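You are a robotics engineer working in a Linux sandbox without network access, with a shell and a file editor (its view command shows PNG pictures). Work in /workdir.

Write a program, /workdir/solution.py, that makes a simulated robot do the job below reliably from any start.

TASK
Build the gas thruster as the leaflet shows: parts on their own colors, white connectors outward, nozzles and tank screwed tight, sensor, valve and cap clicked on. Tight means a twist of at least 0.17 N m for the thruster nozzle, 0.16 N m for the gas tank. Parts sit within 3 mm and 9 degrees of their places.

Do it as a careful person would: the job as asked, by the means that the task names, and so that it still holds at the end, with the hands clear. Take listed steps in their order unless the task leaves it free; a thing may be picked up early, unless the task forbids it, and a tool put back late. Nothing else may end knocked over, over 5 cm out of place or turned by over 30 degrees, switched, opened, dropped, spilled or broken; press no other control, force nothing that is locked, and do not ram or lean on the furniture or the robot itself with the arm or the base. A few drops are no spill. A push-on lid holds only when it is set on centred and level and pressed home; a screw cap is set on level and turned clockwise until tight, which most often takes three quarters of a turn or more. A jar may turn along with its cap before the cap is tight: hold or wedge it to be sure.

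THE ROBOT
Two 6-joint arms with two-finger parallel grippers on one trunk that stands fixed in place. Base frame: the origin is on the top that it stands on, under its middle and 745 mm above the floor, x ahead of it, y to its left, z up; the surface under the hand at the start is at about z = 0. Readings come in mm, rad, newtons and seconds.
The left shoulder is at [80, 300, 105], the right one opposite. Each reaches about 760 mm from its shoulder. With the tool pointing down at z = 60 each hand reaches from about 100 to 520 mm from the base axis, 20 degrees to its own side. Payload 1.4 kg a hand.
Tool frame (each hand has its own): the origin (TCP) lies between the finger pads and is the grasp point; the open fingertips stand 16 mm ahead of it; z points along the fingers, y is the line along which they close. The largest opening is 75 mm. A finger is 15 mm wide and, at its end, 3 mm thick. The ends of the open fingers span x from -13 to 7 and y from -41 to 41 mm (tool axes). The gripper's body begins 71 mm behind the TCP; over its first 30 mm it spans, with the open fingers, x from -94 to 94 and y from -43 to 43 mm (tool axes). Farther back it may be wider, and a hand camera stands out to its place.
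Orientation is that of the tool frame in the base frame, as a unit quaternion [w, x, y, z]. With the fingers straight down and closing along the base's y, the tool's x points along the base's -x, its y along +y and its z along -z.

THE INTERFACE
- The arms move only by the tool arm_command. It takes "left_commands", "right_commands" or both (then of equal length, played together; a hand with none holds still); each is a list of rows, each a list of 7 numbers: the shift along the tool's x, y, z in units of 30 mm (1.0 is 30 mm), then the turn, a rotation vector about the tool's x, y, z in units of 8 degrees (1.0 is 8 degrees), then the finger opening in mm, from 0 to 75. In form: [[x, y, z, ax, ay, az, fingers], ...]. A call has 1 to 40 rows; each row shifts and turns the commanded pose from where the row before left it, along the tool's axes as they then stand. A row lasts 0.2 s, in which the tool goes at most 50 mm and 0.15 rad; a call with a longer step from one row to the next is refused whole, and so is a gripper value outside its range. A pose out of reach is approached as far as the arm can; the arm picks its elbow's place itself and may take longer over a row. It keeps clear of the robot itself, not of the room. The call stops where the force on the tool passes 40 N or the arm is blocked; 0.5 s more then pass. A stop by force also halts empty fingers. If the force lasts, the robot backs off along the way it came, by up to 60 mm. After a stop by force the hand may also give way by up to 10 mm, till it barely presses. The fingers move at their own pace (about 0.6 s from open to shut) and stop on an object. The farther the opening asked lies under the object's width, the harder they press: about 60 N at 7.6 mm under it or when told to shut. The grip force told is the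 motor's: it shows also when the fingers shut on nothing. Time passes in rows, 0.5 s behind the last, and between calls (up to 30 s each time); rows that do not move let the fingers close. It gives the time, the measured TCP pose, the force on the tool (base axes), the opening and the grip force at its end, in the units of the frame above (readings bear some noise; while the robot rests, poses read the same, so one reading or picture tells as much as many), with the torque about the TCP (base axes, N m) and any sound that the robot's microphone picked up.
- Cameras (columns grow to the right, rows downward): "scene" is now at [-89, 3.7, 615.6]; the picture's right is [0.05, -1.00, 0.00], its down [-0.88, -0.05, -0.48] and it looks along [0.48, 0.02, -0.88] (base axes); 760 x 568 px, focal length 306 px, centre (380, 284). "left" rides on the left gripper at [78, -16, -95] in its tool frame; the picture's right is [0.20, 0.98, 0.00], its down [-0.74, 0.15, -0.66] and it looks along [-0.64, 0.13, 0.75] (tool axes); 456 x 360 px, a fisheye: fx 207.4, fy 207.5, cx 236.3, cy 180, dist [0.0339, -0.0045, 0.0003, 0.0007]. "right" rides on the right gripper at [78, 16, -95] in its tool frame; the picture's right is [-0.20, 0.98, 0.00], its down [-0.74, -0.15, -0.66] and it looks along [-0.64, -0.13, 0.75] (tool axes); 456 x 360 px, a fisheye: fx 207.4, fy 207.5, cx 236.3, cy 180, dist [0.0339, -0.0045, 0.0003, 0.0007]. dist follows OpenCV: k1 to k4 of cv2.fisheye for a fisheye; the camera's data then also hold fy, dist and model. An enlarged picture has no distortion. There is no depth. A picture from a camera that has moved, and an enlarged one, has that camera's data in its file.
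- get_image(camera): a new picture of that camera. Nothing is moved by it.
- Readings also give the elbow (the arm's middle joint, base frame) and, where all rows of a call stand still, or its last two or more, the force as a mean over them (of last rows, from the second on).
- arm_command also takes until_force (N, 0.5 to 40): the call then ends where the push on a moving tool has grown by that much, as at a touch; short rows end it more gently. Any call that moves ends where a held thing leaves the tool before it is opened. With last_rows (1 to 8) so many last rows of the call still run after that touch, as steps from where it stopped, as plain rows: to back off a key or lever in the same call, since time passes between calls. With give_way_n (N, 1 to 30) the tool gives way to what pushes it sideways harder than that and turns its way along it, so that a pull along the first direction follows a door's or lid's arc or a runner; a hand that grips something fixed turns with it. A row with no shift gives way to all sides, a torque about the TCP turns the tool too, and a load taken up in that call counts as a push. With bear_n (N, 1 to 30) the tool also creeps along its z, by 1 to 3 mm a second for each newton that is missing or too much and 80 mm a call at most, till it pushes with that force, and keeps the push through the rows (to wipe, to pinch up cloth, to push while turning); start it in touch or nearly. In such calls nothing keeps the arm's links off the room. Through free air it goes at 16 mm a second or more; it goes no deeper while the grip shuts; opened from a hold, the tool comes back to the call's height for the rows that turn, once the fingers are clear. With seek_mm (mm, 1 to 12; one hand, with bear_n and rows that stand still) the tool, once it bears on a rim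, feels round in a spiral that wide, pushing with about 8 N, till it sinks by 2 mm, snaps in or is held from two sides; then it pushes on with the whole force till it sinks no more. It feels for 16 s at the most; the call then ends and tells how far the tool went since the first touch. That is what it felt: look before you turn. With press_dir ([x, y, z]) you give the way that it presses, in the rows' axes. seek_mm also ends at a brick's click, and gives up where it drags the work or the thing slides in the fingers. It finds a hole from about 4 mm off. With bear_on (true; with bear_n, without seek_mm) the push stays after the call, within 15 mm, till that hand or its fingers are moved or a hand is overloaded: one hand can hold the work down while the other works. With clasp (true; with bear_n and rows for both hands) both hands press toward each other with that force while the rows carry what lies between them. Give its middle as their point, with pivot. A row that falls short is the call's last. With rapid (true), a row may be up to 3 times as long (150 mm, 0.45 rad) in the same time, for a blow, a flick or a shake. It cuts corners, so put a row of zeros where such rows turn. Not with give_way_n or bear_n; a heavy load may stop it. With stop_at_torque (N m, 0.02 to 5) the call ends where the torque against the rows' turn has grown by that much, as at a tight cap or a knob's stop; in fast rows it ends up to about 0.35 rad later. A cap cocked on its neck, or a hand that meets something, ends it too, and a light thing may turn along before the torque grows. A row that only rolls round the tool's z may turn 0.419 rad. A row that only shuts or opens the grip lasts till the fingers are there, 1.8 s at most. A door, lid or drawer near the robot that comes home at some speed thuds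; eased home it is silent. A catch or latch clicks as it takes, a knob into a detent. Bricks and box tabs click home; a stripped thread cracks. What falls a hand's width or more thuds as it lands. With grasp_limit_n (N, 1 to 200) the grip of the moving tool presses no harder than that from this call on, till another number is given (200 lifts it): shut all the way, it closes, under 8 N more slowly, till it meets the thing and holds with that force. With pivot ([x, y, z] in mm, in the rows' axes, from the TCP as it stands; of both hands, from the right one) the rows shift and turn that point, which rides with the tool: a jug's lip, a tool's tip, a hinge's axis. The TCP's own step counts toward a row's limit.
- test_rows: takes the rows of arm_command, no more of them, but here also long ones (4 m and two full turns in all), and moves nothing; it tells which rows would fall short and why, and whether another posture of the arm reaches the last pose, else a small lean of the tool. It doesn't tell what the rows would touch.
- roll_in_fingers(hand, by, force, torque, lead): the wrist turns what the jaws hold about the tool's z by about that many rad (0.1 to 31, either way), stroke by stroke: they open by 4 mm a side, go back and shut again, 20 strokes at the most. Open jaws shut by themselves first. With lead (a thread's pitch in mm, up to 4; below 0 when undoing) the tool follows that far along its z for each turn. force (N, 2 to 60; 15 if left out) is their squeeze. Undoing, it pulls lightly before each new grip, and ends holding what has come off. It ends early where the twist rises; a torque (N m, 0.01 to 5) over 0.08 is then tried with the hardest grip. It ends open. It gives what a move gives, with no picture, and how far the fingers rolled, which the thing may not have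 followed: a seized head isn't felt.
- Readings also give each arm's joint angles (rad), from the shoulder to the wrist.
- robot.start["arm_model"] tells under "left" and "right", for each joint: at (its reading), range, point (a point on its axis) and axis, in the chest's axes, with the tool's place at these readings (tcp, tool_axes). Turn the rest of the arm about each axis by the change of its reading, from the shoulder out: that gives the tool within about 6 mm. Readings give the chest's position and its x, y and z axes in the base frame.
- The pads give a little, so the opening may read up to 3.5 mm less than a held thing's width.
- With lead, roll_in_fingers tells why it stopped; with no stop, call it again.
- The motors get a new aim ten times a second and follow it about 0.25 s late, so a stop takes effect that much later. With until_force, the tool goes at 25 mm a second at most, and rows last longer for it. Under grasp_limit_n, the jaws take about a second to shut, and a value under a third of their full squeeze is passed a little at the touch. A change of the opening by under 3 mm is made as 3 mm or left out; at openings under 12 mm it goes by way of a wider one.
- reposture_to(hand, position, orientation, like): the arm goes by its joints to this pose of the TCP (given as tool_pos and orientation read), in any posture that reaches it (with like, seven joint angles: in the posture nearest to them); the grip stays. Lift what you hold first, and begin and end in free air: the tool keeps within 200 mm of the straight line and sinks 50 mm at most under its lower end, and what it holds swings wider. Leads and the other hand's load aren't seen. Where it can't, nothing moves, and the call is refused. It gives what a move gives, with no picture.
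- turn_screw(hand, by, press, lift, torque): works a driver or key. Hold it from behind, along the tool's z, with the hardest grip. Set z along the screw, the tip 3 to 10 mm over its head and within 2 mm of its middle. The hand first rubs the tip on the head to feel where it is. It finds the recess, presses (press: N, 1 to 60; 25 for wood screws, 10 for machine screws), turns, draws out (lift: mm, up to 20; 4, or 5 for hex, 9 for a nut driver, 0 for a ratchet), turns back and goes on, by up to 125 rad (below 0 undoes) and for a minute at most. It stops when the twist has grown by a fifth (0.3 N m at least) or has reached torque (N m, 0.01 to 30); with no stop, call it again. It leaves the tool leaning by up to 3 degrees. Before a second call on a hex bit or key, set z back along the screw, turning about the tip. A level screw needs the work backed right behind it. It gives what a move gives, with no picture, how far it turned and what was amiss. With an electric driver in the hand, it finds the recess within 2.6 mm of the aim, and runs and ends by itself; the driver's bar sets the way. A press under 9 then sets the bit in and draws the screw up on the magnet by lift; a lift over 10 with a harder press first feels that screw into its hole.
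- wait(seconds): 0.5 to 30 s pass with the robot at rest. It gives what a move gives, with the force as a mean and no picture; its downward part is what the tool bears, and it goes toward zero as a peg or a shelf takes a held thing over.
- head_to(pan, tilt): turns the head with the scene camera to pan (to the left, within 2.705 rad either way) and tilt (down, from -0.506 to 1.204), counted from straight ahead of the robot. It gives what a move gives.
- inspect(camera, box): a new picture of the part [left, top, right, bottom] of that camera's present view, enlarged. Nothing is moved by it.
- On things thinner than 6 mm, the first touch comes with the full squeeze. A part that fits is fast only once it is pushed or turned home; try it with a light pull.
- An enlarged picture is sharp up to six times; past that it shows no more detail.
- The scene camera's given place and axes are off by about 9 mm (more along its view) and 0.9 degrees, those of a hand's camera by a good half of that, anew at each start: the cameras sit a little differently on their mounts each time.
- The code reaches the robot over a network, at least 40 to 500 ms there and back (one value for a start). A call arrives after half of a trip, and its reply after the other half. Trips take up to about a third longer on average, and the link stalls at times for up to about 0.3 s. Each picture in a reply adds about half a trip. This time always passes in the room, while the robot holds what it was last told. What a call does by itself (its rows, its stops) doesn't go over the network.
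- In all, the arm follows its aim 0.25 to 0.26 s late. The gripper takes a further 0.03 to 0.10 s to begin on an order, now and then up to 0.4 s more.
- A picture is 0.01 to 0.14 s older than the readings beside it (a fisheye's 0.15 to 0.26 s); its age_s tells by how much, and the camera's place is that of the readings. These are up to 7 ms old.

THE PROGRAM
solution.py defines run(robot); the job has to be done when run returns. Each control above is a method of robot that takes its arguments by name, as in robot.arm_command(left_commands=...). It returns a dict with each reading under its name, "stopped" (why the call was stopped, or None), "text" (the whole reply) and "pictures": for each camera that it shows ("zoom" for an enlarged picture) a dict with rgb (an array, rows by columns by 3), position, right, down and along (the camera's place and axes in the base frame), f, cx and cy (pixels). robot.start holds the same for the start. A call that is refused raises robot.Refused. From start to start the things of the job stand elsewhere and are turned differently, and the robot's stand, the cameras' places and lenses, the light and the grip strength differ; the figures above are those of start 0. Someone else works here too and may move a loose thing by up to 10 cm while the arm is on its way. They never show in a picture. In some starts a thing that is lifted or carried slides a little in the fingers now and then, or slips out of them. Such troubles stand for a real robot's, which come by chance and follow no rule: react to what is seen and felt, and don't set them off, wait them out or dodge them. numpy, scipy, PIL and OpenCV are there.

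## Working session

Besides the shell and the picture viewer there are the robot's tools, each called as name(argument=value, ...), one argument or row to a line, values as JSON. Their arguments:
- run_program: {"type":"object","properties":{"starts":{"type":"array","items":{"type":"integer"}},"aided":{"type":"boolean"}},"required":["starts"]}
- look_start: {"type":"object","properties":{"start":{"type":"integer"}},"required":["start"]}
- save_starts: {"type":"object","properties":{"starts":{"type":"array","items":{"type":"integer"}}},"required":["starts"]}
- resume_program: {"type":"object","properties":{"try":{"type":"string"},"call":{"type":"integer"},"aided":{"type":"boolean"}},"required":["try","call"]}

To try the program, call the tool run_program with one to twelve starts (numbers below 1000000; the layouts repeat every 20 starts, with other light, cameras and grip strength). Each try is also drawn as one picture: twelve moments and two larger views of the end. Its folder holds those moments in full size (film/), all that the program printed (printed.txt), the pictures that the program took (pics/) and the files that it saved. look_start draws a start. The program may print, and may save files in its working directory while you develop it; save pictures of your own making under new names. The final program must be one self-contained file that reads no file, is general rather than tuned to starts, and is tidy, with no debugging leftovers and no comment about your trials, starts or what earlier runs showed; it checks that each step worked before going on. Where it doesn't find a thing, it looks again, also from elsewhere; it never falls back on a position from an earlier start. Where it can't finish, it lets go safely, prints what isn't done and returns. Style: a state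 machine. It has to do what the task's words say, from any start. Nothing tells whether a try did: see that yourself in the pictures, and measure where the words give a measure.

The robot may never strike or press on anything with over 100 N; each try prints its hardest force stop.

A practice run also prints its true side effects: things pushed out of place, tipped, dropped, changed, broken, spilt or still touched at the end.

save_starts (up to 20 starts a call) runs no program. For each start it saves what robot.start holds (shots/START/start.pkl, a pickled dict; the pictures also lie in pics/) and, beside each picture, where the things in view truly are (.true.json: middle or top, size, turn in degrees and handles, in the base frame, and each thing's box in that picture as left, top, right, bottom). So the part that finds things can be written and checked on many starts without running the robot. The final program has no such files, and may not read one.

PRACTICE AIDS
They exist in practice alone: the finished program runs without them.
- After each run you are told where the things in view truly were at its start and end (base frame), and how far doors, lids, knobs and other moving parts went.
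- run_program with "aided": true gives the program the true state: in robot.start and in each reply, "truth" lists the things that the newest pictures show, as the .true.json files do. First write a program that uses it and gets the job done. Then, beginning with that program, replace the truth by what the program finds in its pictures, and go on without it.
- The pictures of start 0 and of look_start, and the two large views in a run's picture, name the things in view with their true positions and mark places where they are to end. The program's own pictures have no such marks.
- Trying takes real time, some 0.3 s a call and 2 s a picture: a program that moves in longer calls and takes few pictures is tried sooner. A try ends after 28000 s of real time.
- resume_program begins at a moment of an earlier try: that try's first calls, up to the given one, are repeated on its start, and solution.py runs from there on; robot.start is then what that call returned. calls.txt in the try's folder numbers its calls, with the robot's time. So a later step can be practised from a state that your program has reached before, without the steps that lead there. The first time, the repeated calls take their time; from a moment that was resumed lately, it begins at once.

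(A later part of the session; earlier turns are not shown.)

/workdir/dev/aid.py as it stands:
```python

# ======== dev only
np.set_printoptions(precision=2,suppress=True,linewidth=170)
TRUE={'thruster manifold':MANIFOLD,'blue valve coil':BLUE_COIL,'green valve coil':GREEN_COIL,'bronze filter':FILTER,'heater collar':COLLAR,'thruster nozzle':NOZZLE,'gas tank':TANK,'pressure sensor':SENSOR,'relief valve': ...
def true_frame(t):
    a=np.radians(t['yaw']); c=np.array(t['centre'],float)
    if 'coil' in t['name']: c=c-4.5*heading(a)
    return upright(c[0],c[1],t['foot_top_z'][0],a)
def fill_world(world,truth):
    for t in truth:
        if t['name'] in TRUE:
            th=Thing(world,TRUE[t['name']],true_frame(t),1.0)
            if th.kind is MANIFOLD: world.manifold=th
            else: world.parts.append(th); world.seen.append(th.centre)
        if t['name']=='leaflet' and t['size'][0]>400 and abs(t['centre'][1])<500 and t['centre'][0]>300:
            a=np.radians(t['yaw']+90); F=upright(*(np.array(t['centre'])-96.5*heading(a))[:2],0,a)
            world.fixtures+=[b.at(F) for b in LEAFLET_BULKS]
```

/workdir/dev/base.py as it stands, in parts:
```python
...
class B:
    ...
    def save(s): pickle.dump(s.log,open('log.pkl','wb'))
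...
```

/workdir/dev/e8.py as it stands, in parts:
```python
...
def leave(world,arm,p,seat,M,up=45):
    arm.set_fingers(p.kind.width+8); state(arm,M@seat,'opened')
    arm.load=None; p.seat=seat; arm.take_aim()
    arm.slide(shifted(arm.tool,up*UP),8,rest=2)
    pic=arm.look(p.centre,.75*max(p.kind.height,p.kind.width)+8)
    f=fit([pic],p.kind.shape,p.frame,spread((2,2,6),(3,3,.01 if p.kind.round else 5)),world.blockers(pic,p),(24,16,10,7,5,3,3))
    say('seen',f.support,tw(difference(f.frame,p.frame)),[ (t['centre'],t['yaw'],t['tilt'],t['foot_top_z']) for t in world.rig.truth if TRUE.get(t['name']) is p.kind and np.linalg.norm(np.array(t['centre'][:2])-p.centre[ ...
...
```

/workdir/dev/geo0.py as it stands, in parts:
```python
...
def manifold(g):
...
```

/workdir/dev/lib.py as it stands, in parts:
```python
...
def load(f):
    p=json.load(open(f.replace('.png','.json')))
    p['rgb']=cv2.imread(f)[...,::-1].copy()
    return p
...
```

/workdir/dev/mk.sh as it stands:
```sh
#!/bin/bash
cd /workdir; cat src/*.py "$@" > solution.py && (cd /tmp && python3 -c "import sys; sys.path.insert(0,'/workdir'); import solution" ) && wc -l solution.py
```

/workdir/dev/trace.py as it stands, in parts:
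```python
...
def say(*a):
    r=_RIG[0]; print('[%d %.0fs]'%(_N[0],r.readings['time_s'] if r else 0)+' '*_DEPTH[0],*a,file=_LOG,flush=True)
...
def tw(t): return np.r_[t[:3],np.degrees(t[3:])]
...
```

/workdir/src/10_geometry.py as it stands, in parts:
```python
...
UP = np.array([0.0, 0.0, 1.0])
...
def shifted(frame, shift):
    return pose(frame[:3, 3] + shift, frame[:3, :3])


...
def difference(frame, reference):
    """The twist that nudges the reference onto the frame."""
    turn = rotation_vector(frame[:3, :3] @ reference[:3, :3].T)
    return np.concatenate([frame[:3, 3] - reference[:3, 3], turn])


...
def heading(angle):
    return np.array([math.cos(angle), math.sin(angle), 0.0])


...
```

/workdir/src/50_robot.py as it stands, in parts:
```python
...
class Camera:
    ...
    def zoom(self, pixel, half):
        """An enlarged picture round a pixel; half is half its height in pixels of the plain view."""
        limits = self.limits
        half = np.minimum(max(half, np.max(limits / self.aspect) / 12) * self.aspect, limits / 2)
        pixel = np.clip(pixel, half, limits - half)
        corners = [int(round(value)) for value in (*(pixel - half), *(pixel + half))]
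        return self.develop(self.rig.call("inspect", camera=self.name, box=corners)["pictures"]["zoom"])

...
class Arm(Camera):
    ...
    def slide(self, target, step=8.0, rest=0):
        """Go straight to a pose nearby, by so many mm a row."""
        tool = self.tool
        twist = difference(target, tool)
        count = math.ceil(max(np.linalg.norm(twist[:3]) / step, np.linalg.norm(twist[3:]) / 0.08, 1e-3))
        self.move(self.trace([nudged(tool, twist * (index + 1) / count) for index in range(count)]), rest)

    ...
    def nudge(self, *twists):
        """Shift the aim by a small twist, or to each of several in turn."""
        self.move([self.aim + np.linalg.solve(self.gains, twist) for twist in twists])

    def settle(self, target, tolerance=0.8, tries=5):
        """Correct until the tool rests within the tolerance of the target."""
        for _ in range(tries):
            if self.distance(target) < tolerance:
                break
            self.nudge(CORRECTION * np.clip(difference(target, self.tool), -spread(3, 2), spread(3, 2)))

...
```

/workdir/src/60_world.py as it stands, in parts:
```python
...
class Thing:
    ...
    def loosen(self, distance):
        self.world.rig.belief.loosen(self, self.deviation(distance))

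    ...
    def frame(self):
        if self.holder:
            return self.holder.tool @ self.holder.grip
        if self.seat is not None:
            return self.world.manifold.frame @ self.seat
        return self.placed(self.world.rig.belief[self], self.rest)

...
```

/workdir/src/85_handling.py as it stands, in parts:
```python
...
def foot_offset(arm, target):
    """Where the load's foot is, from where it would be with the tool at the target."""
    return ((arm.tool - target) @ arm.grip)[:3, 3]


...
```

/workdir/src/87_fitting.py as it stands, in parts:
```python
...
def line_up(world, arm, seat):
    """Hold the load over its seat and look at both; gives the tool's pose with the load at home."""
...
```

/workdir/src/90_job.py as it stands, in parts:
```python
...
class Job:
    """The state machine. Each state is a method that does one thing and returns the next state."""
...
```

View /workdir/runs/018_start0/film.png

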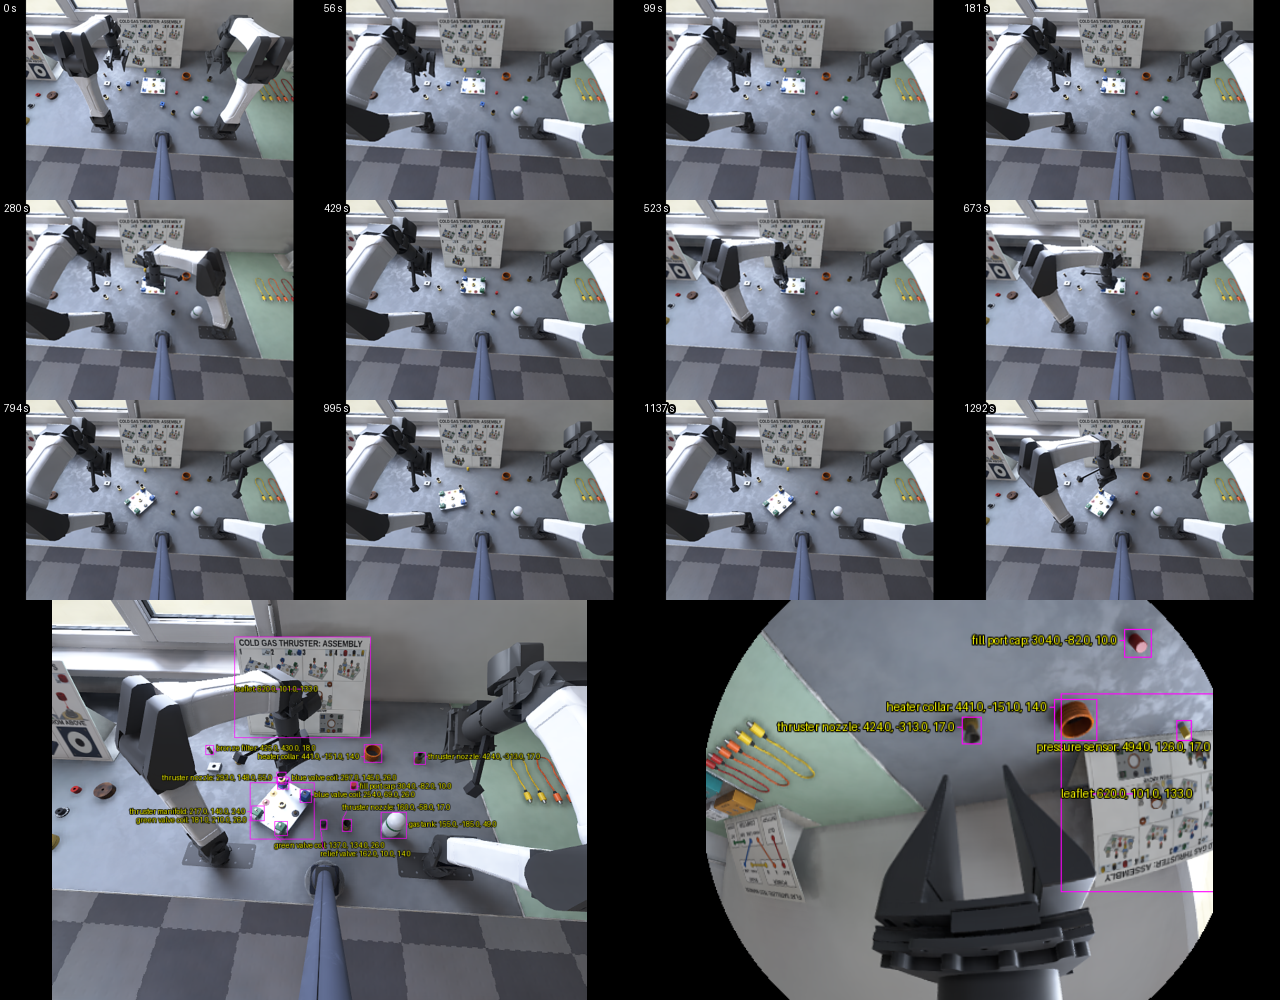

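```bash
cd /workdir; sed -n 131,300p runs/018_start0/log.txt | cut -c1-200
```

```text
[259 311s] == LOOK_ROUND
[261 315s]    * get_image {'camera': 'scene'} None {'taken': ''}
[261 315s] true manifold off [-1.03  0.81 -0.01]
[261 315s] == CHOOSE
[261 315s] plan_leg 0.3s green coil l tilt9 lev14 spin90 across at[469.  47.] c3.9 -> l tilt9 lev14 spin90 across at[397.  10.] c5.1 SEAT
[261 315s] == FETCH
[263 320s] check l green coil s0.76 n107 moved [-0.07 -0.1   0.01] local [-0.08 -0.9  -1.4   0.25 -0.62  0.02]
[271 328s] close_on gap 31.9 grip vs plan [0.48 0.   1.25]
[274 331s] check_load green coil s0.73 n84 gap 31.9 change [-0.18  0.24  1.49 -0.67 -1.09  0.02]
[274 331s] == CARRY
[275 335s] == INSERT
[276 335s] check_load green coil s0.58 n66 gap 31.9 change [ 0.07 -0.19  0.24  0.45  2.13  0.24]
[277 335s] check l manifold s0.91 n502 moved [-0.28  0.48 -0.06] local [ 0.26  0.42 -0.16  0.23 -0.31 -0.05]
[279 337s] check_load green coil s0.59 n68 gap 31.9 change [-0.11 -0.06 -0.24  0.07 -0.01  0.11]
[280 337s] check l manifold s0.89 n495 moved [ 0.03 -0.03 -0.02] local [ 0.21  0.12 -0.14  0.16 -0.19 -0.03]
[283 340s] sink to 30.5 () {'play': 0.55} calls 2 foot [-0.08 -0.47 29.43] lead [-0.07 -0.25  5.33] F [10.5 -8.3  2.2] Tz -0.06
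[296 351s] sink to -3.0 (12.0,) {'patience': 0} calls 13 foot [ 0.26 -0.44  1.03] lead [ -3.64  -0.95 -11.96] F [ 7.  -4.9  7.8] Tz 0.01
[296 351s] == FASTEN
[299 355s] == VERIFY
[300 355s]  check l manifold s0.87 n550 moved [0.75 0.2  0.11] local [ 0.32  0.33  0.42  0.21 -0.23 -0.01]
[301 355s] check_seat s0.61 n65 [ 0.08 -0.27 -2.04 -0.62 -1.13  2.11]
[301 355s] == LOOK_ROUND
[303 359s]    * get_image {'camera': 'scene'} None {'taken': ''}
[303 359s] true manifold off [-1.54  0.1  -0.05]
[303 359s] == CHOOSE
[303 359s] plan_leg 1.3s nozzle l tilt0 lev15 spin0 at[245. 369.] c0.6 -> l tilt0 lev15 spin90 stroke150 at[312. 137.] c4.0 SEAT
[303 359s] == FETCH
[305 362s] check l nozzle s0.82 n148 moved [0.13 0.57 0.  ] local [ 0.19  0.33 -0.31  0.01  0.08  0.04]
[312 370s] close_on gap 22.6 grip vs plan [-0.43 -0.   -0.48]
[315 373s] check_load nozzle s0.81 n92 gap 22.6 change [-0.36  0.23  0.33 -0.3   0.19 -0.  ]
[315 373s] == CARRY
[316 376s] == INSERT
[317 376s] check_load nozzle s0.73 n82 gap 22.6 change [ 0.16 -0.08 -0.03  0.12  0.18 -0.  ]
[318 376s] check l manifold s0.85 n468 moved [-0.56 -0.01 -0.02] local [-0.44 -0.19  0.02 -0.06 -0.07 -0.12]
[332 388s] sink to 6.5 () {'play': 0.55} calls 13 foot [0.37 0.67 5.74] lead [-1.07 -0.64  1.08] F [ 1.1 -0.4  1. ] Tz -0.03
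[336 392s] sink to 1 (12.0,) {'patience': 0} calls 4 foot [ 0.54 -0.37  3.56] lead [ -2.02   0.6  -11.12] F [ 4.6 -2.  10.1] Tz 0.0
[336 392s] == FASTEN
[338 396s]    * arm_command {'stop_at_torque': 0.15} stopped in row 10 (left hand): the torque grew by the amount asked; the commanded pose is now the measured one {}
[338 396s]   follow {'stop_at_torque': 0.15} moved [ -0.4    0.44   0.09  -0.37  -0.51 -52.63] F [-2.1  1.3 -1.4] Tz -0.06
[344 403s] close_on gap 22.6 grip vs plan [ 0.59  0.   -0.35]
[345 405s]    ease moved [ 0.24  0.08 -0.9   0.07 -0.16 -1.84] lead [ -0.08   3.72 -15.5 ] F [ 0.2 -0.8 10.4] Tz 0.05
[346 406s]    ease moved [-0.13 -0.17 -0.06 -0.05 -0.1  -1.61] lead [  0.29   3.73 -16.31] F [ 1.2 -1.3 10.6] Tz 0.09
[347 408s]    ease moved [-0.29 -0.36 -0.02 -0.03 -0.1  -1.74] lead [  0.41   3.76 -16.32] F [0.4 0.2 9.9] Tz 0.06
[348 410s]    ease moved [ 0.1   0.23 -0.13  0.01 -0.1  -1.79] lead [ -0.07   2.95 -16.16] F [ 0.9 -0.3 10. ] Tz 0.04
[349 411s]    ease moved [-0.09 -0.14  0.01 -0.09 -0.07 -1.65] lead [  0.11   3.16 -16.27] F [ 1.3 -0.5  9.7] Tz 0.04
[350 413s]    ease moved [ 0.11  0.43 -0.    0.03  0.08 -1.86] lead [ -0.14   2.43 -16.24] F [-1.5  1.4  7.8] Tz 0.09
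[351 414s]    ease moved [-0.04 -0.29 -0.05 -0.02 -0.01 -1.92] lead [  0.17   2.98 -16.19] F [-0.8  0.5  7.9] Tz 0.06
[352 416s]    ease moved [-0.06 -0.21 -0.06  0.04 -0.02 -2.04] lead [  0.24   2.63 -16.16] F [-1.3  1.2 10. ] Tz 0.08
[353 417s] tighten False
[353 417s] TROUBLE the left arm cannot reach that far
[353 417s] == RECOVER
[356 420s] comes_off False [ 0.32  0.16 -0.24]
[361 426s] == LOOK_ROUND
[363 429s]    * get_image {'camera': 'scene'} None {'taken': ''}
[363 429s] true manifold off [-0.95  0.31 -0.08]
[363 429s] == CHOOSE
[363 429s] plan_regrip 0.1s nozzle l tilt0 lev15 spin90 stroke150 at[311. 136.] c3.3 -> l tilt0 lev15 spin90 stroke150 at[311. 136.] c3.3 SEAT
[363 429s] == FETCH
[365 431s] check l manifold s0.83 n622 moved [-0.2  -0.03 -0.06] local [-0.96 -0.14  0.13  0.05  0.17 -0.18]
[369 436s] close_on gap 21.1 grip vs plan [ 0.16 -0.   -0.17]
[372 440s] comes_off False [0.46 0.23 0.12]
[372 440s] == FASTEN
[374 446s]   follow {'stop_at_torque': 0.15} moved [  -0.35    0.5    -0.5     0.14   -0.13 -149.76] F [ 2.7 -2.5  6.6] Tz 0.07
[377 449s] comes_off False [-0.96 -0.72  0.11]
[382 458s] close_on gap 22.6 grip vs plan [ 0.36 -0.   -1.4 ]
[383 461s]    * arm_command {'stop_at_torque': 0.15} stopped in row 9 (left hand): the torque grew by the amount asked; the commanded pose is now the measured one {}
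[383 461s]   follow {'stop_at_torque': 0.15} moved [ -0.65   0.    -0.23  -0.    -0.02 -43.53] F [-3.2  2.3 -0.5] Tz -0.08
[390 468s] close_on gap 22.3 grip vs plan [ 0.82 -0.   -0.93]
[391 470s]    ease moved [ 0.16 -0.28 -1.27  0.1  -0.15 -1.74] lead [  1.34   3.67 -15.28] F [ 0.3 -0.9  9.4] Tz 0.02
[392 472s]    ease moved [-0.15 -0.17 -0.   -0.14 -0.04 -1.69] lead [  1.66   3.25 -16.5 ] F [-0.2  0.8  9.6] Tz 0.06
[393 473s]    ease moved [-0.   -0.01  0.08 -0.05 -0.06 -1.79] lead [  1.49   2.92 -16.56] F [-0.2  0.5  9.4] Tz 0.03
[394 475s]    ease moved [-0.14 -0.3  -0.04 -0.   -0.09 -1.81] lead [  1.64   3.02 -16.41] F [-0.6  0.1  9.1] Tz 0.0
[395 476s]    ease moved [-0.05  0.01 -0.09 -0.02 -0.04 -1.8 ] lead [  1.51   2.45 -16.32] F [-0.9  0.3 10. ] Tz -0.01
[396 478s]    ease moved [ 0.03  0.06 -0.   -0.11 -0.06 -1.79] lead [  1.44   2.2  -16.38] F [-0.7  0.7  9.6] Tz 0.07
[397 480s]    ease moved [ 0.12 -0.22  0.35 -0.15 -0.1  -2.02] lead [  1.33   2.32 -16.73] F [-0.3  0.6  9.3] Tz 0.03
[398 481s]    ease moved [-0.07 -0.06 -0.03 -0.03 -0.09 -2.08] lead [  1.49   1.96 -16.32] F [ 0.1 -0.5 10.7] Tz 0.01
[399 482s] tighten False
[399 482s] TROUBLE the left arm cannot reach that far
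[399 482s] == RECOVER
[402 486s] comes_off False [-0.37 -0.44  0.01]
[407 492s] == LOOK_ROUND
[409 494s]    * get_image {'camera': 'scene'} None {'taken': ''}
[409 494s] true manifold off [-0.75  0.33 -0.01]
[409 494s] == CHOOSE
[409 494s] plan_regrip 0.1s nozzle l tilt0 lev15 spin105 stroke150 at[311. 136.] c3.3 -> l tilt0 lev15 spin105 stroke150 at[311. 136.] c3.3 SEAT
[409 494s] == FETCH
[411 497s] check l manifold s0.83 n608 moved [-0.32 -0.    0.03] local [-0.83  0.05 -0.28 -0.03 -0.04  0.06]
[416 503s] close_on gap 21.4 grip vs plan [ 0.18  0.   -0.9 ]
[419 506s] comes_off False [0.99 0.53 0.11]
[419 506s] == FASTEN
[421 512s]   follow {'stop_at_torque': 0.15} moved [  -1.69   -0.66   -0.58   -0.29   -0.09 -149.63] F [ 1.1 -0.7  5.6] Tz 0.09
[424 516s] comes_off False [-0.84 -0.81  0.04]
[429 525s] close_on gap 22.6 grip vs plan [ 1.15 -0.   -1.73]
[430 526s]    * arm_command {'stop_at_torque': 0.15} stopped in row 4 (left hand): the torque grew by the amount asked; the commanded pose is now the measured one {}
[430 526s]   follow {'stop_at_torque': 0.15} moved [ -0.36  -0.92   0.01   0.04   0.13 -10.3 ] F [ 1.1 -1.   0.4] Tz -0.07
[435 532s] close_on gap 22.6 grip vs plan [ 1.16 -0.   -1.8 ]
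[436 533s]    ease moved [-0.02 -0.41 -1.14  0.21 -0.22 -1.55] lead [  0.05   5.89 -15.62] F [ 0.1 -0.1  9.4] Tz 0.08
[437 535s]    ease moved [-0.14 -0.03 -0.07 -0.03 -0.12 -1.48] lead [  0.16   5.17 -16.62] F [-0.5  0.1  9.8] Tz 0.08
[438 536s]    ease moved [-0.05 -0.29 -0.12 -0.05 -0.07 -1.59] lead [  0.04   5.3  -16.53] F [0.  0.1 9.5] Tz 0.08
[439 538s]    ease moved [-0.22 -0.1   0.06 -0.02 -0.12 -1.52] lead [  0.26   4.91 -16.66] F [0.5 0.4 9.5] Tz 0.08
[440 540s]    ease moved [ 0.11 -0.01  0.05 -0.02 -0.17 -1.37] lead [ -0.12   4.65 -16.6 ] F [0.8 0.3 8.8] Tz 0.11
[441 541s]    ease moved [-0.08 -0.1  -0.01 -0.05 -0.19 -1.39] lead [  0.02   4.62 -16.5 ] F [-1.  -1.   9.9] Tz 0.06
[442 543s]    ease moved [ 0.19  0.32  0.08 -0.12 -0.07 -1.43] lead [ -0.36   4.07 -16.56] F [ 0.7 -0.4 10.2] Tz 0.09
[443 544s]    ease moved [-0.06  0.02 -0.06 -0.04 -0.1  -1.46] lead [ -0.08   4.33 -16.4 ] F [ 1.6 -0.6 11.1] Tz 0.09
[444 546s] tighten False
[445 553s]   follow {'stop_at_torque': 0.15} moved [  -1.06    1.24   -0.26   -0.78   -0.41 -150.03] F [ 0.1 -2.5  2.2] Tz 0.09
[448 555s] TROUBLE arm_command was refused: row 1 steps farther than a row can; nothing moved
[448 555s] == RECOVER
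[451 559s] == LOOK_ROUND
[453 564s]    * get_image {'camera': 'scene'} None {'taken': ''}
[453 564s] true manifold off [-0.43  0.33 -0.05]
[453 564s] == CHOOSE
[453 564s] plan_regrip 0.1s nozzle l tilt0 lev15 spin120 stroke150 at[310. 136.] c3.4 -> l tilt0 lev15 spin120 stroke150 at[310. 136.] c3.4 SEAT
[453 564s] == FETCH
[455 566s] check l manifold s0.82 n622 moved [-0.2  -0.08  0.03] local [-0.58 -0.25 -0.17 -0.05 -0.22  0.15]
[458 571s] close_on gap 22.6 grip vs plan [-0.12  0.    0.25]
[461 574s] comes_off False [0.66 0.39 0.01]
[461 574s] == FASTEN
[463 580s]   follow {'stop_at_torque': 0.15} moved [  -0.89   -0.97   -0.63   -0.34   -0.69 -150.22] F [ 6.  -3.4  5.1] Tz 0.08
[466 584s] comes_off False [-0.56 -0.45  0.07]
[471 592s] close_on gap 22.0 grip vs plan [ 1.11  0.   -0.87]
[472 597s]    * arm_command {'stop_at_torque': 0.15} stopped in row 13 (left hand): the torque grew by the amount asked; the commanded pose is now the measured one {}
[472 597s]   follow {'stop_at_torque': 0.15} moved [ -0.72  -1.68  -0.48  -0.38  -0.24 -72.85] F [ 0.2 -0.2  0.3] Tz 0.01
[477 604s] close_on gap 22.9 grip vs plan [ 1.03 -0.   -1.  ]
[478 605s]    ease moved [-0.    0.13 -1.    0.18 -0.24 -1.52] lead [ -2.27   7.16 -16.01] F [ 1.7 -1.4  8.9] Tz 0.07
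[479 607s]    ease moved [-0.07 -0.48 -0.01 -0.1  -0.08 -1.58] lead [ -2.2    7.58 -16.96] F [ 0.1 -0.1  9.6] Tz 0.05
[480 608s]    ease moved [-0.06 -0.06 -0.02 -0.07 -0.15 -1.24] lead [ -2.14   6.98 -16.9 ] F [-1.8  0.1  8.5] Tz 0.07
[481 610s]    ease moved [-0.14  0.01  0.02 -0.06 -0.02 -1.49] lead [ -2.07   6.83 -16.9 ] F [-0.5 -0.1  9.2] Tz 0.04
[482 611s]    ease moved [-0.1   0.07 -0.17 -0.03 -0.08 -1.61] lead [ -1.99   6.65 -16.68] F [-0.1  1.2  9.4] Tz 0.09
[483 613s]    ease moved [-0.05 -0.27  0.09 -0.15 -0.13 -1.47] lead [ -1.96   6.86 -16.92] F [ 0.5 -0.6  9.9] Tz 0.08
[484 614s]    ease moved [-0.03  0.03 -0.01  0.   -0.04 -1.33] lead [ -1.97   6.46 -16.77] F [-1.4  0.   9.4] Tz 0.05
[485 616s]    ease moved [-0.06 -0.    0.06 -0.   -0.06 -1.5 ] lead [ -1.82   6.35 -16.81] F [ 0.   1.  10.1] Tz 0.05
[486 617s] tighten False
[487 625s]   follow {'stop_at_torque': 0.15} moved [   1.15    1.66   -0.37   -0.43   -0.25 -149.45] F [-4.2  2.6  1. ] Tz 0.11
[490 626s] TROUBLE arm_command was refused: row 1 steps farther than a row can; nothing moved
[490 626s] == RECOVER
[493 631s] == LOOK_ROUND
[495 636s]    * get_image {'camera': 'scene'} None {'taken': ''}
[495 636s] true manifold off [-0.23  0.42 -0.08]
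[495 636s] == CHOOSE
[495 636s] plan_regrip 0.1s nozzle l tilt0 lev15 spin135 stroke150 at[310. 136.] c3.4 -> l tilt0 lev15 spin135 stroke150 at[310. 136.] c3.4 SEAT
[495 636s] == FETCH
[497 638s] check l manifold s0.77 n630 moved [-0.15 -0.06 -0.04] local [-0.22  0.26 -0.32  0.03 -0.46 -0.1 ]
[503 645s] close_on gap 22.6 grip vs plan [-0.22 -0.   -0.23]
[506 648s] comes_off False [0.79 0.34 0.07]
[506 648s] == FASTEN
[508 654s]   follow {'stop_at_torque': 0.15} moved [   0.06    0.84   -0.64   -0.16   -0.47 -149.75] F [ 6.5 -3.5  4.8] Tz 0.04
[511 658s] comes_off False [0.34 0.45 0.09]
[515 666s] close_on gap 22.6 grip vs plan [ 1.   -0.   -0.81]
[516 673s]   follow {'stop_at_torque': 0.15} moved [   0.42    0.77   -0.31   -0.25    0.13 -150.1 ] F [ 4.1 -2.5  2.5] Tz 0.05
[522 683s] close_on gap 21.4 grip vs plan [ 1.14 -0.   -0.79]
[523 684s]    * arm_command {'stop_at_torque': 0.15} stopped in row 5 (left hand): the torque grew by the amount asked; the commanded pose is now the measured one {}
[523 684s]   follow {'stop_at_torque': 0.15} moved [ -0.15  -0.38   0.17  -0.08   0.12 -14.03] F [ 2.3 -0.6  0.5] Tz -0.03
[528 689s] close_on gap 22.6 grip vs plan [ 0.66 -0.   -1.62]
[529 691s]    ease moved [-0.15  0.22 -0.99  0.26 -0.2  -1.61] lead [ -4.16   8.28 -16.31] F [-0.2  0.   8.1] Tz 0.05
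[530 693s]    ease moved [-0.14 -0.68 -0.3  -0.06 -0.07 -1.38] lead [ -4.12   8.99 -16.94] F [ 2.5 -0.1 10.1] Tz 0.05
[531 694s]    ease moved [-0.11  0.05  0.01 -0.14 -0.01 -1.78] lead [ -4.04   8.07 -17.2 ] F [-1.1  0.7  8.3] Tz 0.02
[532 696s]    ease moved [-0.07 -0.1  -0.05 -0.08 -0.18 -1.29] lead [ -3.9    8.14 -17.12] F [1.2 0.4 9.6] Tz 0.05
[533 698s]    ease moved [-0.14  0.1  -0.07 -0.06 -0.16 -1.46] lead [ -3.85   7.88 -17.05] F [0.9 0.3 9.1] Tz 0.06
[534 699s]    ease moved [-0.22 -0.06  0.02  0.04  0.01 -1.78] lead [ -3.74   7.99 -17.09] F [-1.4  1.3  9. ] Tz 0.09
[535 701s]    ease moved [ 0.01  0.34  0.06 -0.04 -0.09 -1.54] lead [ -3.75   7.38 -17.07] F [0.1 0.6 8.2] Tz 0.04
[536 702s]    ease moved [-0.09 -0.15 -0.05  0.06 -0.26 -1.28] lead [ -3.53   7.82 -16.93] F [ 3.1  0.6 10.3] Tz 0.04
[537 703s] tighten False
[538 710s]   follow {'stop_at_torque': 0.15} moved [   3.09    3.55    0.03    0.14   -0.62 -147.91] F [ 3.6 -3.   2. ] Tz 0.32
[541 712s] TROUBLE arm_command was refused: row 1 steps farther than a row can; nothing moved
[541 712s] == RECOVER
[544 716s] == LOOK_ROUND
[546 721s]    * get_image {'camera': 'scene'} None {'taken': ''}
[546 721s] true manifold off [-1.08  0.48 -1.04]
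[546 721s] == CHOOSE
```

```bash
cd /workdir; sed -n 301,345p runs/018_start0/log.txt | cut -c1-200; grep -n "Trouble\|TROUBLE" runs/018_start12/log.txt | cut -c1-120 | head -12; python3 -c "
import pickle
s=pickle.load(open('shots/0/start.pkl','rb'));print(s['arm_model']['left']['range'])"
```

```text
[546 721s] plan_regrip 0.2s nozzle l tilt0 lev15 spin150 stroke150 at[310. 136.] c3.4 -> l tilt0 lev15 spin150 stroke150 at[310. 136.] c3.4 SEAT
[546 721s] == FETCH
[548 724s] check l manifold s0.76 n609 moved [-0.82  0.25 -1.42] local [ 0.38 -0.18  0.22 -0.19 -0.26 -0.  ]
[552 729s] close_on gap 21.7 grip vs plan [0.89 0.   0.3 ]
[555 732s] comes_off False [0.08 0.41 0.19]
[555 732s] == FASTEN
[557 739s]    * arm_command {'stop_at_torque': 0.15} stopped in row 16 (left hand): the torque grew by the amount asked; the commanded pose is now the measured one {}
[557 739s]   follow {'stop_at_torque': 0.15} moved [ -5.57   0.19  -0.32  -0.72   0.85 -87.25] F [ 1.2 -1.2  0.2] Tz -0.09
[563 747s] close_on gap 21.4 grip vs plan [ 0.93 -0.    0.21]
[564 749s]    ease moved [-0.52 -0.06 -0.96  0.31 -0.2  -0.58] lead [ -6.4   10.04 -16.84] F [ 0.6 -1.1  9.8] Tz 0.25
[565 750s]    ease moved [-0.33 -0.33 -0.02 -0.    0.01 -0.19] lead [ -6.78  10.17 -17.73] F [0.  1.  9.1] Tz 0.25
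[566 752s]    ease moved [ 0.12 -0.14 -0.03 -0.03 -0.07 -0.09] lead [ -7.27   9.92 -17.71] F [ 2.7  0.9 11. ] Tz 0.23
[567 753s]    ease moved [-0.05  0.03 -0.02  0.01 -0.   -0.12] lead [ -7.14   9.74 -17.72] F [1.9 1.9 9.3] Tz 0.25
[568 754s]    ease moved [-0.03  0.03 -0.06 -0.    0.   -0.11] lead [ -7.15   9.74 -17.66] F [2.5 0.4 9.9] Tz 0.25
[569 756s]    ease moved [ 0.06 -0.01  0.01 -0.   -0.01 -0.01] lead [ -7.23   9.77 -17.73] F [ 1.8  0.3 10.2] Tz 0.26
[570 757s]    ease moved [ 0.03  0.    0.05 -0.01 -0.03 -0.12] lead [ -7.18   9.76 -17.78] F [ 2.3  1.2 11.3] Tz 0.21
[571 758s]    ease moved [-0.    0.02  0.   -0.   -0.   -0.04] lead [ -7.16   9.74 -17.73] F [2.2 1.3 9.5] Tz 0.21
[572 760s] tighten False
[573 762s]    * arm_command {'stop_at_torque': 0.15} stopped in row 10 (left hand): the torque grew by the amount asked; the commanded pose is now the measured one {}
[573 762s]   follow {'stop_at_torque': 0.15} moved [  0.55   2.75   0.23  -0.23  -0.02 -50.91] F [ 1.  -0.6  0.3] Tz -0.06
[577 766s] comes_off False [0.57 0.04 0.03]
[582 773s] close_on gap 21.7 grip vs plan [ 1.06 -0.   -0.41]
[583 774s]    ease moved [ 0.07  1.1  -1.19  0.35 -0.13 -1.27] lead [ -7.01   8.8  -16.44] F [-2.  -0.7  7.8] Tz 0.22
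[584 776s]    ease moved [ 0.1  -0.07 -0.11 -0.09 -0.16 -0.94] lead [ -6.89   9.9  -17.51] F [ 0.4 -1.3  8.4] Tz 0.25
[585 777s]    ease moved [-0.22 -0.02  0.04 -0.01 -0.03 -0.52] lead [ -6.58   9.84 -17.64] F [-2.5 -0.4  8.6] Tz 0.26
[586 779s]    ease moved [-0.16 -0.44 -0.06 -0.03 -0.06 -0.33] lead [ -6.63  10.24 -17.54] F [-1.9  0.2  8.4] Tz 0.28
[587 780s]    ease moved [-0.22 -0.22  0.09 -0.   -0.03 -0.25] lead [ -6.62   9.96 -17.67] F [-1.1  0.   8.5] Tz 0.3
[588 781s] tighten True
[591 785s] == VERIFY
[592 785s]  check FAILED: the manifold is not where it was s0.21 n162
[592 785s] check_seat FAILED: the manifold is not where it was s0.21 n162
[592 785s] TROUBLE the manifold is not where it was
[592 785s] == RECOVER
[595 791s] == LOOK_ROUND
[597 794s]    * get_image {'camera': 'scene'} None {'taken': ''}
[597 794s] true manifold off [-120.26   73.23 -128.62]
[597 794s] == CHOOSE
[597 794s] plan_regrip 0.2s nozzle l tilt0 lev15 spin195 stroke120 at[308. 140.] c4.3 -> l tilt0 lev15 spin195 stroke120 at[308. 140.] c4.3 SEAT
[597 794s] == FETCH
[599 796s] check l manifold s0.87 n557 moved [-0.63 -0.01 -0.4 ] local [ 0.26 -0.05  0.26 -0.07 -0.26 -0.01]
[605 803s] close_on gap 22.3 grip vs plan [-0.13 -0.   -0.69]
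[608 806s] comes_off False [ 0.67  1.05 -0.14]
[608 806s] == FASTEN
[610 812s]   follow {'stop_at_torque': 0.15} moved [  -2.24    2.53   -0.19   -0.94   -0.1  -116.83] F [ 0.5 -2.9  6.9] Tz 0.47
[614 820s] close_on gap 22.6 grip vs plan [-0.11 -0.   -2.05]
37:[77 100s] TROUBLE the blue coil jams 23 mm over its seat
48:[106 132s] TROUBLE the blue coil jams 23 mm over its seat
59:[131 161s] TROUBLE the blue coil jams 23 mm over its seat
72:[148 190s] TROUBLE the blue coil is not where it was
152:[322 411s] TROUBLE the blue coil jams 2 mm over its seat
165:[347 441s] TROUBLE the blue coil jams 23 mm over its seat
178:[373 470s] TROUBLE the blue coil jams 2 mm over its seat
210:[440 557s] TROUBLE the blue coil is not where it was
219:[447 575s] TROUBLE the left arm fell short
221:[449 577s] TROUBLE the left arm cannot reach that far
230:[461 600s] TROUBLE the blue coil or something by it is in the way of the fingers
232:[463 603s] TROUBLE the left arm cannot reach that far
[[-2.58309, 3.01942], [-1.53589, 2.05949], [0.0, 0.0], [0.03491, 3.05433], [-1.53589, 1.53589], [0.03491, 3.10669], [-2.05949, 2.05949]]
```

```bash
cd /workdir; for s in 0 12; do ls -l --time-style=full-iso runs/018_start$s/o_*.jpg | awk '{print $7,$9}' | sed -n '1p;10p;30p;$p'; done; ls -l --time-style=full-iso runs/018_start0/pics | awk '{print $7,$9}' | sed -n '2p;$p'; sed -n 10,75p runs/018_start12/log.txt | cut -c1-190
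```

```text
02:18:10.012982048 runs/018_start0/o_0030.jpg
02:18:47.939068035 runs/018_start0/o_0058.jpg
02:21:20.402808876 runs/018_start0/o_0172.jpg
02:38:22.647071421 runs/018_start0/o_0930.jpg
02:18:09.105038359 runs/018_start12/o_0030.jpg
02:18:43.961714030 runs/018_start12/o_0055.jpg
02:22:27.175785375 runs/018_start12/o_0216.jpg
02:44:15.034883998 runs/018_start12/o_1143.jpg
00:00:00.000000000 000_left.json
00:00:00.000000000 982_zoom.png
[28 27s] == LEARN_ARM
[30 31s] check l manifold s0.98 n420 moved [ 2.26  2.31 -0.49] local [-0.06  0.03  0.03  0.04  0.06  0.  ]
[32 36s] check l manifold s0.89 n340 moved [ 0.48  0.03 -0.68] local [ 0.02 -0.1   0.02 -0.04  0.02  0.01]
[34 39s] check l manifold s0.96 n418 moved [-0.51 -0.3  -0.02] local [-0.13 -0.14  0.08 -0.02  0.    0.  ]
[36 42s] check l manifold s0.94 n377 moved [ 0.35 -0.08 -0.11] local [ 0.03 -0.23  0.03 -0.01  0.15 -0.17]
[38 45s] check l manifold s0.93 n384 moved [ 0.61 -0.47  0.05] local [ 0.37 -0.1  -0.11  0.04  0.01 -0.06]
[40 50s] check l manifold s0.88 n360 moved [0.31 0.03 0.01] local [ 0.45  0.69  0.7  -0.07  0.07  0.24]
[42 53s] check l manifold s0.99 n406 moved [ 0.02 -0.06 -0.04] local [ 0.6   0.37 -0.14  0.02 -0.03  0.05]
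[44 56s] check l manifold s0.92 n346 moved [-0.   -0.02  0.  ] local [ 0.13 -0.21 -0.24  0.07 -0.01 -0.05]
[44 56s] == LOOK_ROUND
[46 59s]    * get_image {'camera': 'scene'} None {'taken': ''}
[46 59s] true manifold off [-8.52  2.56  1.28]
[46 59s] == CHOOSE
[46 59s] plan_leg 1.1s blue coil l tilt0 lev14 spin0 at[308. 233.] c0.6 -> l tilt0 lev14 spin0 at[401. 148.] c2.3 SEAT
[46 59s] == FETCH
[48 63s] check l blue coil s0.95 n104 moved [ 0.98 -0.25 -0.14] local [ 0.75  0.18 -0.73  0.03  0.01 -0.48]
[52 69s] close_on gap 23.6 grip vs plan [-1.09  0.   -1.02]
[55 72s] check_load blue coil s0.84 n76 gap 23.6 change [-1.45  0.13  0.44 -0.62 -0.41 -0.24]
[55 72s] == CARRY
[56 75s] == INSERT
[57 75s] check_load blue coil s0.71 n63 gap 23.6 change [-0.23  0.03  0.22  0.35 -0.21  0.35]
[58 75s] check l manifold s0.96 n394 moved [-0.17 -0.15  0.  ] local [-0.4  -0.2  -0.06 -0.11  0.18  0.01]
[68 85s] sink to 30.5 () {'play': 0.55} calls 9 foot [-0.06  0.12 27.37] lead [-0.8  -0.05  3.15] F [ 4.  -0.5  0. ] Tz -0.01
[74 90s] sink to -3.0 (12.0,) {'patience': 0} calls 6 foot [-0.13 -0.67 23.1 ] lead [ -0.31   0.54 -12.11] F [ 3.1 -1.2  7.7] Tz -0.04
[75 94s] stir 3.0 moved [0.32 0.34 0.15]
[76 95s] sink to -3.0 (12.0,) {'patience': 0} calls 1 foot [ 0.03 -0.21 23.23] lead [ -0.6   0.3 -12. ] F [ 2.4 -0.7  7.4] Tz 0.01
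[77 100s] stir 3.0 moved [ 0.08 -0.01 -0.06]
[77 100s] TROUBLE the blue coil jams 23 mm over its seat
[77 100s] == RECOVER
[77 100s] == LIFT_OFF
[78 102s] == INSERT
[79 102s] check_load blue coil s0.65 n58 gap 23.6 change [-0.07 -0.    0.05  0.05 -0.06 -0.  ]
[80 102s] check l manifold s0.97 n392 moved [-0.55  0.1   0.02] local [-0.12 -0.03 -0.02 -0.05  0.16 -0.  ]
[97 118s] sink to 30.5 () {'play': 0.55} calls 16 foot [ 0.2  -0.16 30.44] lead [-0.3   1.6   0.77] F [ 0.8 -0.2  0.6] Tz 0.02
[103 123s] sink to -3.0 (12.0,) {'patience': 0} calls 6 foot [ 0.27  0.65 23.02] lead [ -1.45  -0.03 -11.89] F [ 6.9 -2.7  9. ] Tz -0.04
[104 127s] stir 3.0 moved [-0.21 -0.13 -0.09]
[105 128s] sink to -3.0 (12.0,) {'patience': 0} calls 1 foot [-0.    0.44 23.08] lead [ -1.03  -0.25 -12.14] F [-1.1  1.4  4.3] Tz 0.01
[106 132s] stir 3.0 moved [-0.   -0.92  0.08]
[106 132s] TROUBLE the blue coil jams 23 mm over its seat
[106 132s] == RECOVER
[106 132s] == LIFT_OFF
[107 134s] == INSERT
[108 134s] check_load blue coil s0.66 n59 gap 23.6 change [ 0.03 -0.01  0.07  0.04  0.   -0.01]
[109 134s] check l manifold s0.97 n388 moved [-0.04 -0.27  0.02] local [-0.08 -0.04 -0.01 -0.05  0.12 -0.  ]
[123 148s] sink to 30.5 () {'play': 0.55} calls 13 foot [ 0.59 -0.07 29.05] lead [-0.58  0.85 -1.5 ] F [ 3.2 -2.2  1.5] Tz 0.04
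[128 152s] sink to -3.0 (12.0,) {'patience': 0} calls 5 foot [-0.4  -0.46 23.22] lead [  0.6    0.8  -12.32] F [ 7.5 -2.5  7.4] Tz -0.01
[129 156s] stir 3.0 moved [0.3  0.29 0.08]
[130 157s] sink to -3.0 (12.0,) {'patience': 0} calls 1 foot [-0.01  0.19 22.99] lead [  0.3    0.21 -11.7 ] F [ 2.1 -0.7  5.9] Tz -0.02
[131 161s] stir 3.0 moved [-0.11 -0.64  0.18]
[131 161s] TROUBLE the blue coil jams 23 mm over its seat
[131 161s] == RECOVER
[131 161s] == LIFT_OFF
[132 164s] == PUT_BACK
[140 178s] sink to -6 () {'patience': 0} calls 5 foot [ 0.01 -0.36 -1.14] lead [ 1.48  2.4  -4.77] F [ 0.1 -1.   4.8] Tz -0.03
[144 182s] check l blue coil s0.83 n119 moved [-1.14  0.32 -0.26] local [ 0.02 -0.07 -0.25 -0.47 -0.07 -0.09]
[144 182s] == LOOK_ROUND
[146 185s]    * get_image {'camera': 'scene'} None {'taken': ''}
[146 185s] true manifold off [-1.22 -0.71  0.81]
[146 185s] == CHOOSE
[146 185s] plan_leg 1.1s blue coil l tilt0 lev14 spin0 at[190. 118.] c0.6 -> l tilt0 lev14 spin0 at[393.  64.] c2.4 SEAT
[146 185s] == FETCH
[148 190s] check FAILED: the blue coil is not where it was s0.00 n0
[148 190s] TROUBLE the blue coil is not where it was
[148 190s] == RECOVER
[151 195s] == LOOK_ROUND
[153 198s]    * get_image {'camera': 'scene'} None {'taken': ''}
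```

```bash
cd /workdir; ls runs/018_start12/pics | grep zoom.png | sed -n 17,32p | tr '\n' ' '; python3 - <<'E'
from PIL import Image
import glob
fs=sorted(glob.glob('/workdir/runs/018_start12/pics/*zoom.png'))
ims=[Image.open(fs[i]).convert('RGB') for i in (16,25,26,27)]
print([im.size for im in ims])
W=Image.new('RGB',(1400,1400))
for k,im in enumerate(ims): W.paste(im.resize((700,700),Image.LANCZOS),((k%2)*700,(k//2)*700))
W.save('/workdir/pics/a.png')
E
```

```text
033_zoom.png 036_zoom.png 038_zoom.png 041_zoom.png 043_zoom.png 046_zoom.png 048_zoom.png 051_zoom.png 055_zoom.png 064_zoom.png 067_zoom.png 068_zoom.png 093_zoom.png 094_zoom.png 1029_zoom.png 1035_zoom.png [(456, 456), (456, 456), (456, 456), (456, 456)]
```

View /workdir/pics/a.png

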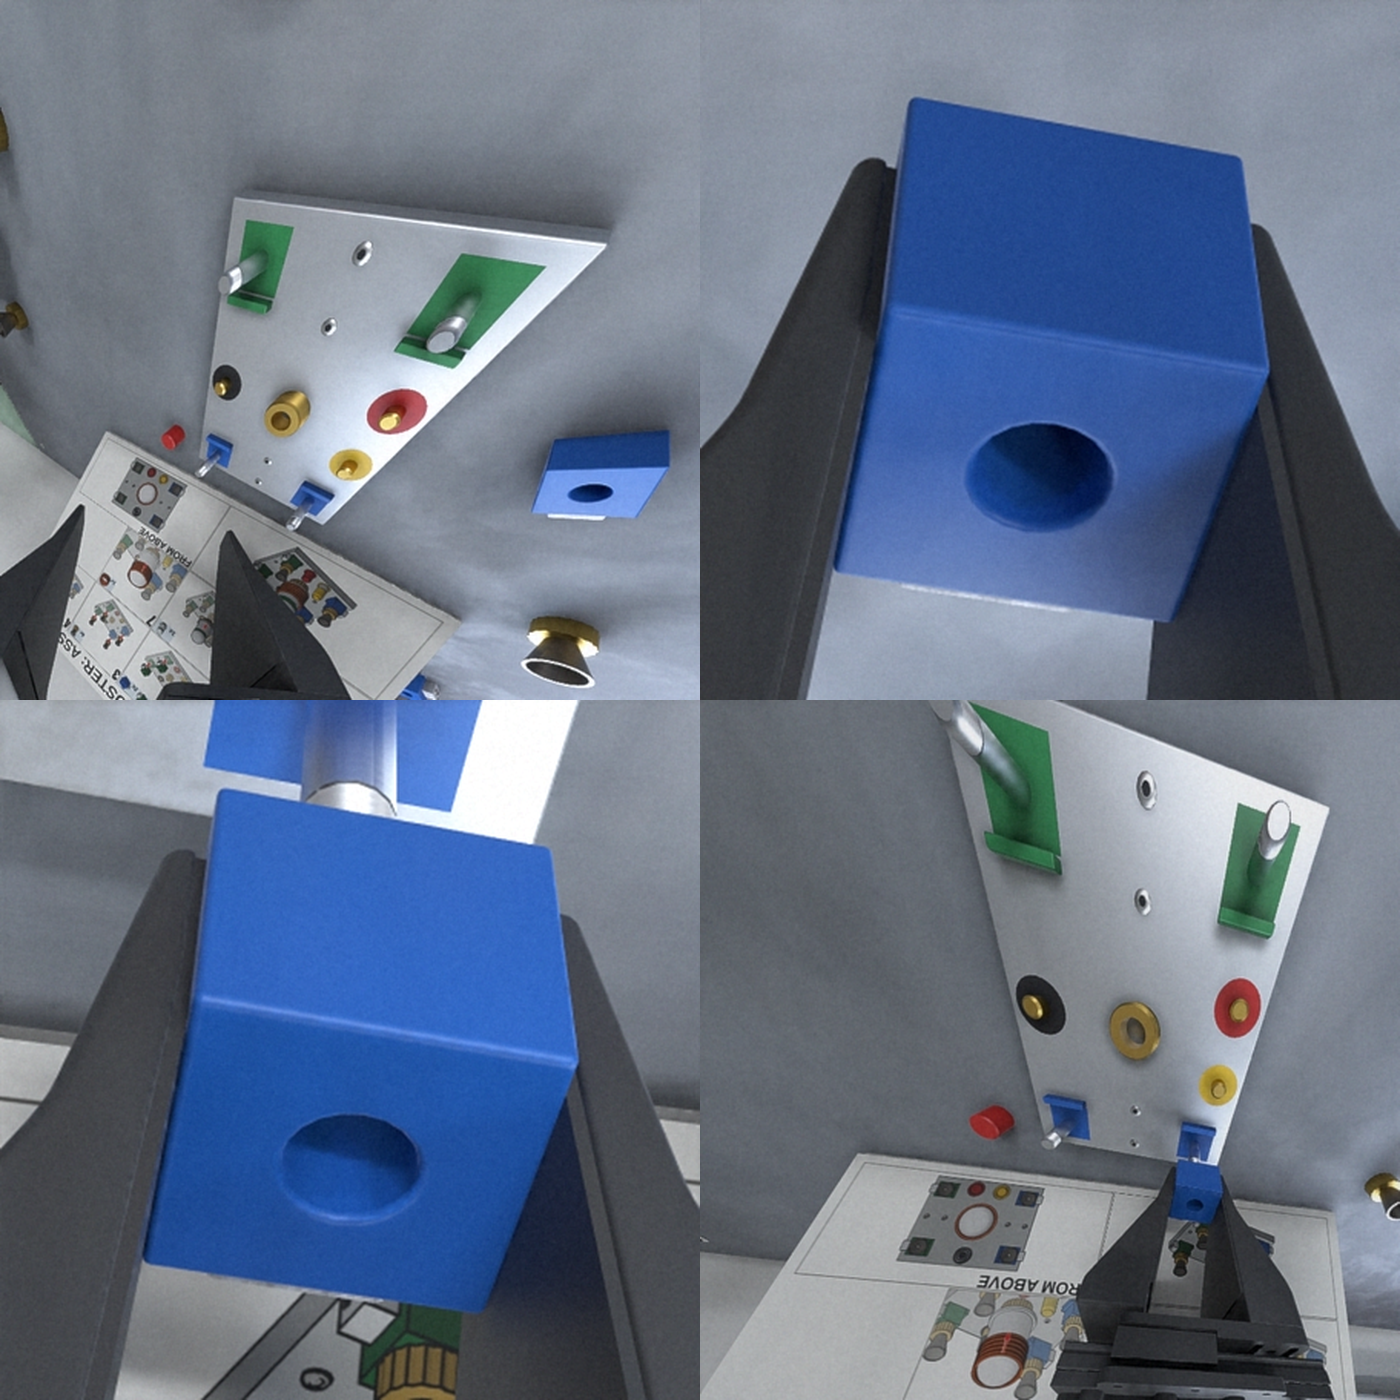

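```bash
cd /workdir; cat > dev/e20.py <<'E'

def star(arm,A,d,n=7,m=3,phase=0.0):
    lead=arm.lead; dz=-d-lead[2]
    pts=[np.zeros(3)]+[A*heading(phase+i*(math.pi-0.72)) for i in range(n)]+[np.zeros(3)]
    rows=[]
    for a,b in zip(pts,pts[1:]):
        rows+=[np.array([*(a+(b-a)*(j+1)/m+dz*UP),0,0,0]) for j in range(m)]
    arm.nudge(*rows)
def experiment(self):
    world,arm,seat=self.world,self.arm,self.leg.leave.seat
    rng=np.random.default_rng(int(abs(world.manifold.frame[0,3])*10)); out=[]
    pats=[(3,3),(5,3),(7,3),(3,5),(5,5),(7,5)]
    t0=world.rig.readings['time_s']
    for k in range(24):
        A,d=pats[k%6]
        M0=world.manifold.frame; world.manifold.loosen(2)
        target=line_up(world,arm,seat); rec=dict(k=k,A=A,d=d,drift=tw(difference(world.manifold.frame,M0)))
        goal=shifted(target,1.1*heading(rng.uniform(0,7)))
        arm.slide(shifted(goal,(seat.guide+3)*UP),3.0)
        arm.settle(shifted(goal,(seat.guide+3)*UP),0.8,1)
        f=foot_offset(arm,target); dz=seat.guide-d-f[2]-arm.lead[2]
        arm.nudge(*[np.array([0,0,dz*j/3,0,0,0]) for j in (1,2,3)])
        def st(): return np.r_[foot_offset(arm,target),arm.lead[:3]]
        rec['rim']=[st()]
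        for j in range(3):
            if foot_offset(arm,target)[2]<seat.guide-2.2: break
            star(arm,A if j<2 else 7,d if j<2 else 5,phase=rng.uniform(0,7)); rec['rim'].append(st())
        if foot_offset(arm,target)[2]<seat.guide-2.2:
            f=foot_offset(arm,target); dz=24-5-f[2]-arm.lead[2]
            arm.nudge(*[np.array([0,0,dz*j/4,0,0,0]) for j in (1,2,3,4)])
            rec['ledge']=[st()]
            for j in range(3):
                if foot_offset(arm,target)[2]<21.8: break
                star(arm,A if j<2 else 7,d if j<2 else 5,phase=rng.uniform(0,7)); rec['ledge'].append(st())
        say('TRIAL',rec); out.append(rec); pickle.dump(out,open('rec.pkl','wb'))
        f=foot_offset(arm,target)
        arm.slide(shifted(arm.tool,(seat.entry-f[2])*UP),5.0,rest=2)
        if world.rig.readings['time_s']-t0>420: break
    return None
Job.insert=experiment
E
dev/mk.sh dev/aid.py dev/trace.py dev/stub.py dev/e20.py
```

```text
2072 solution.py
```

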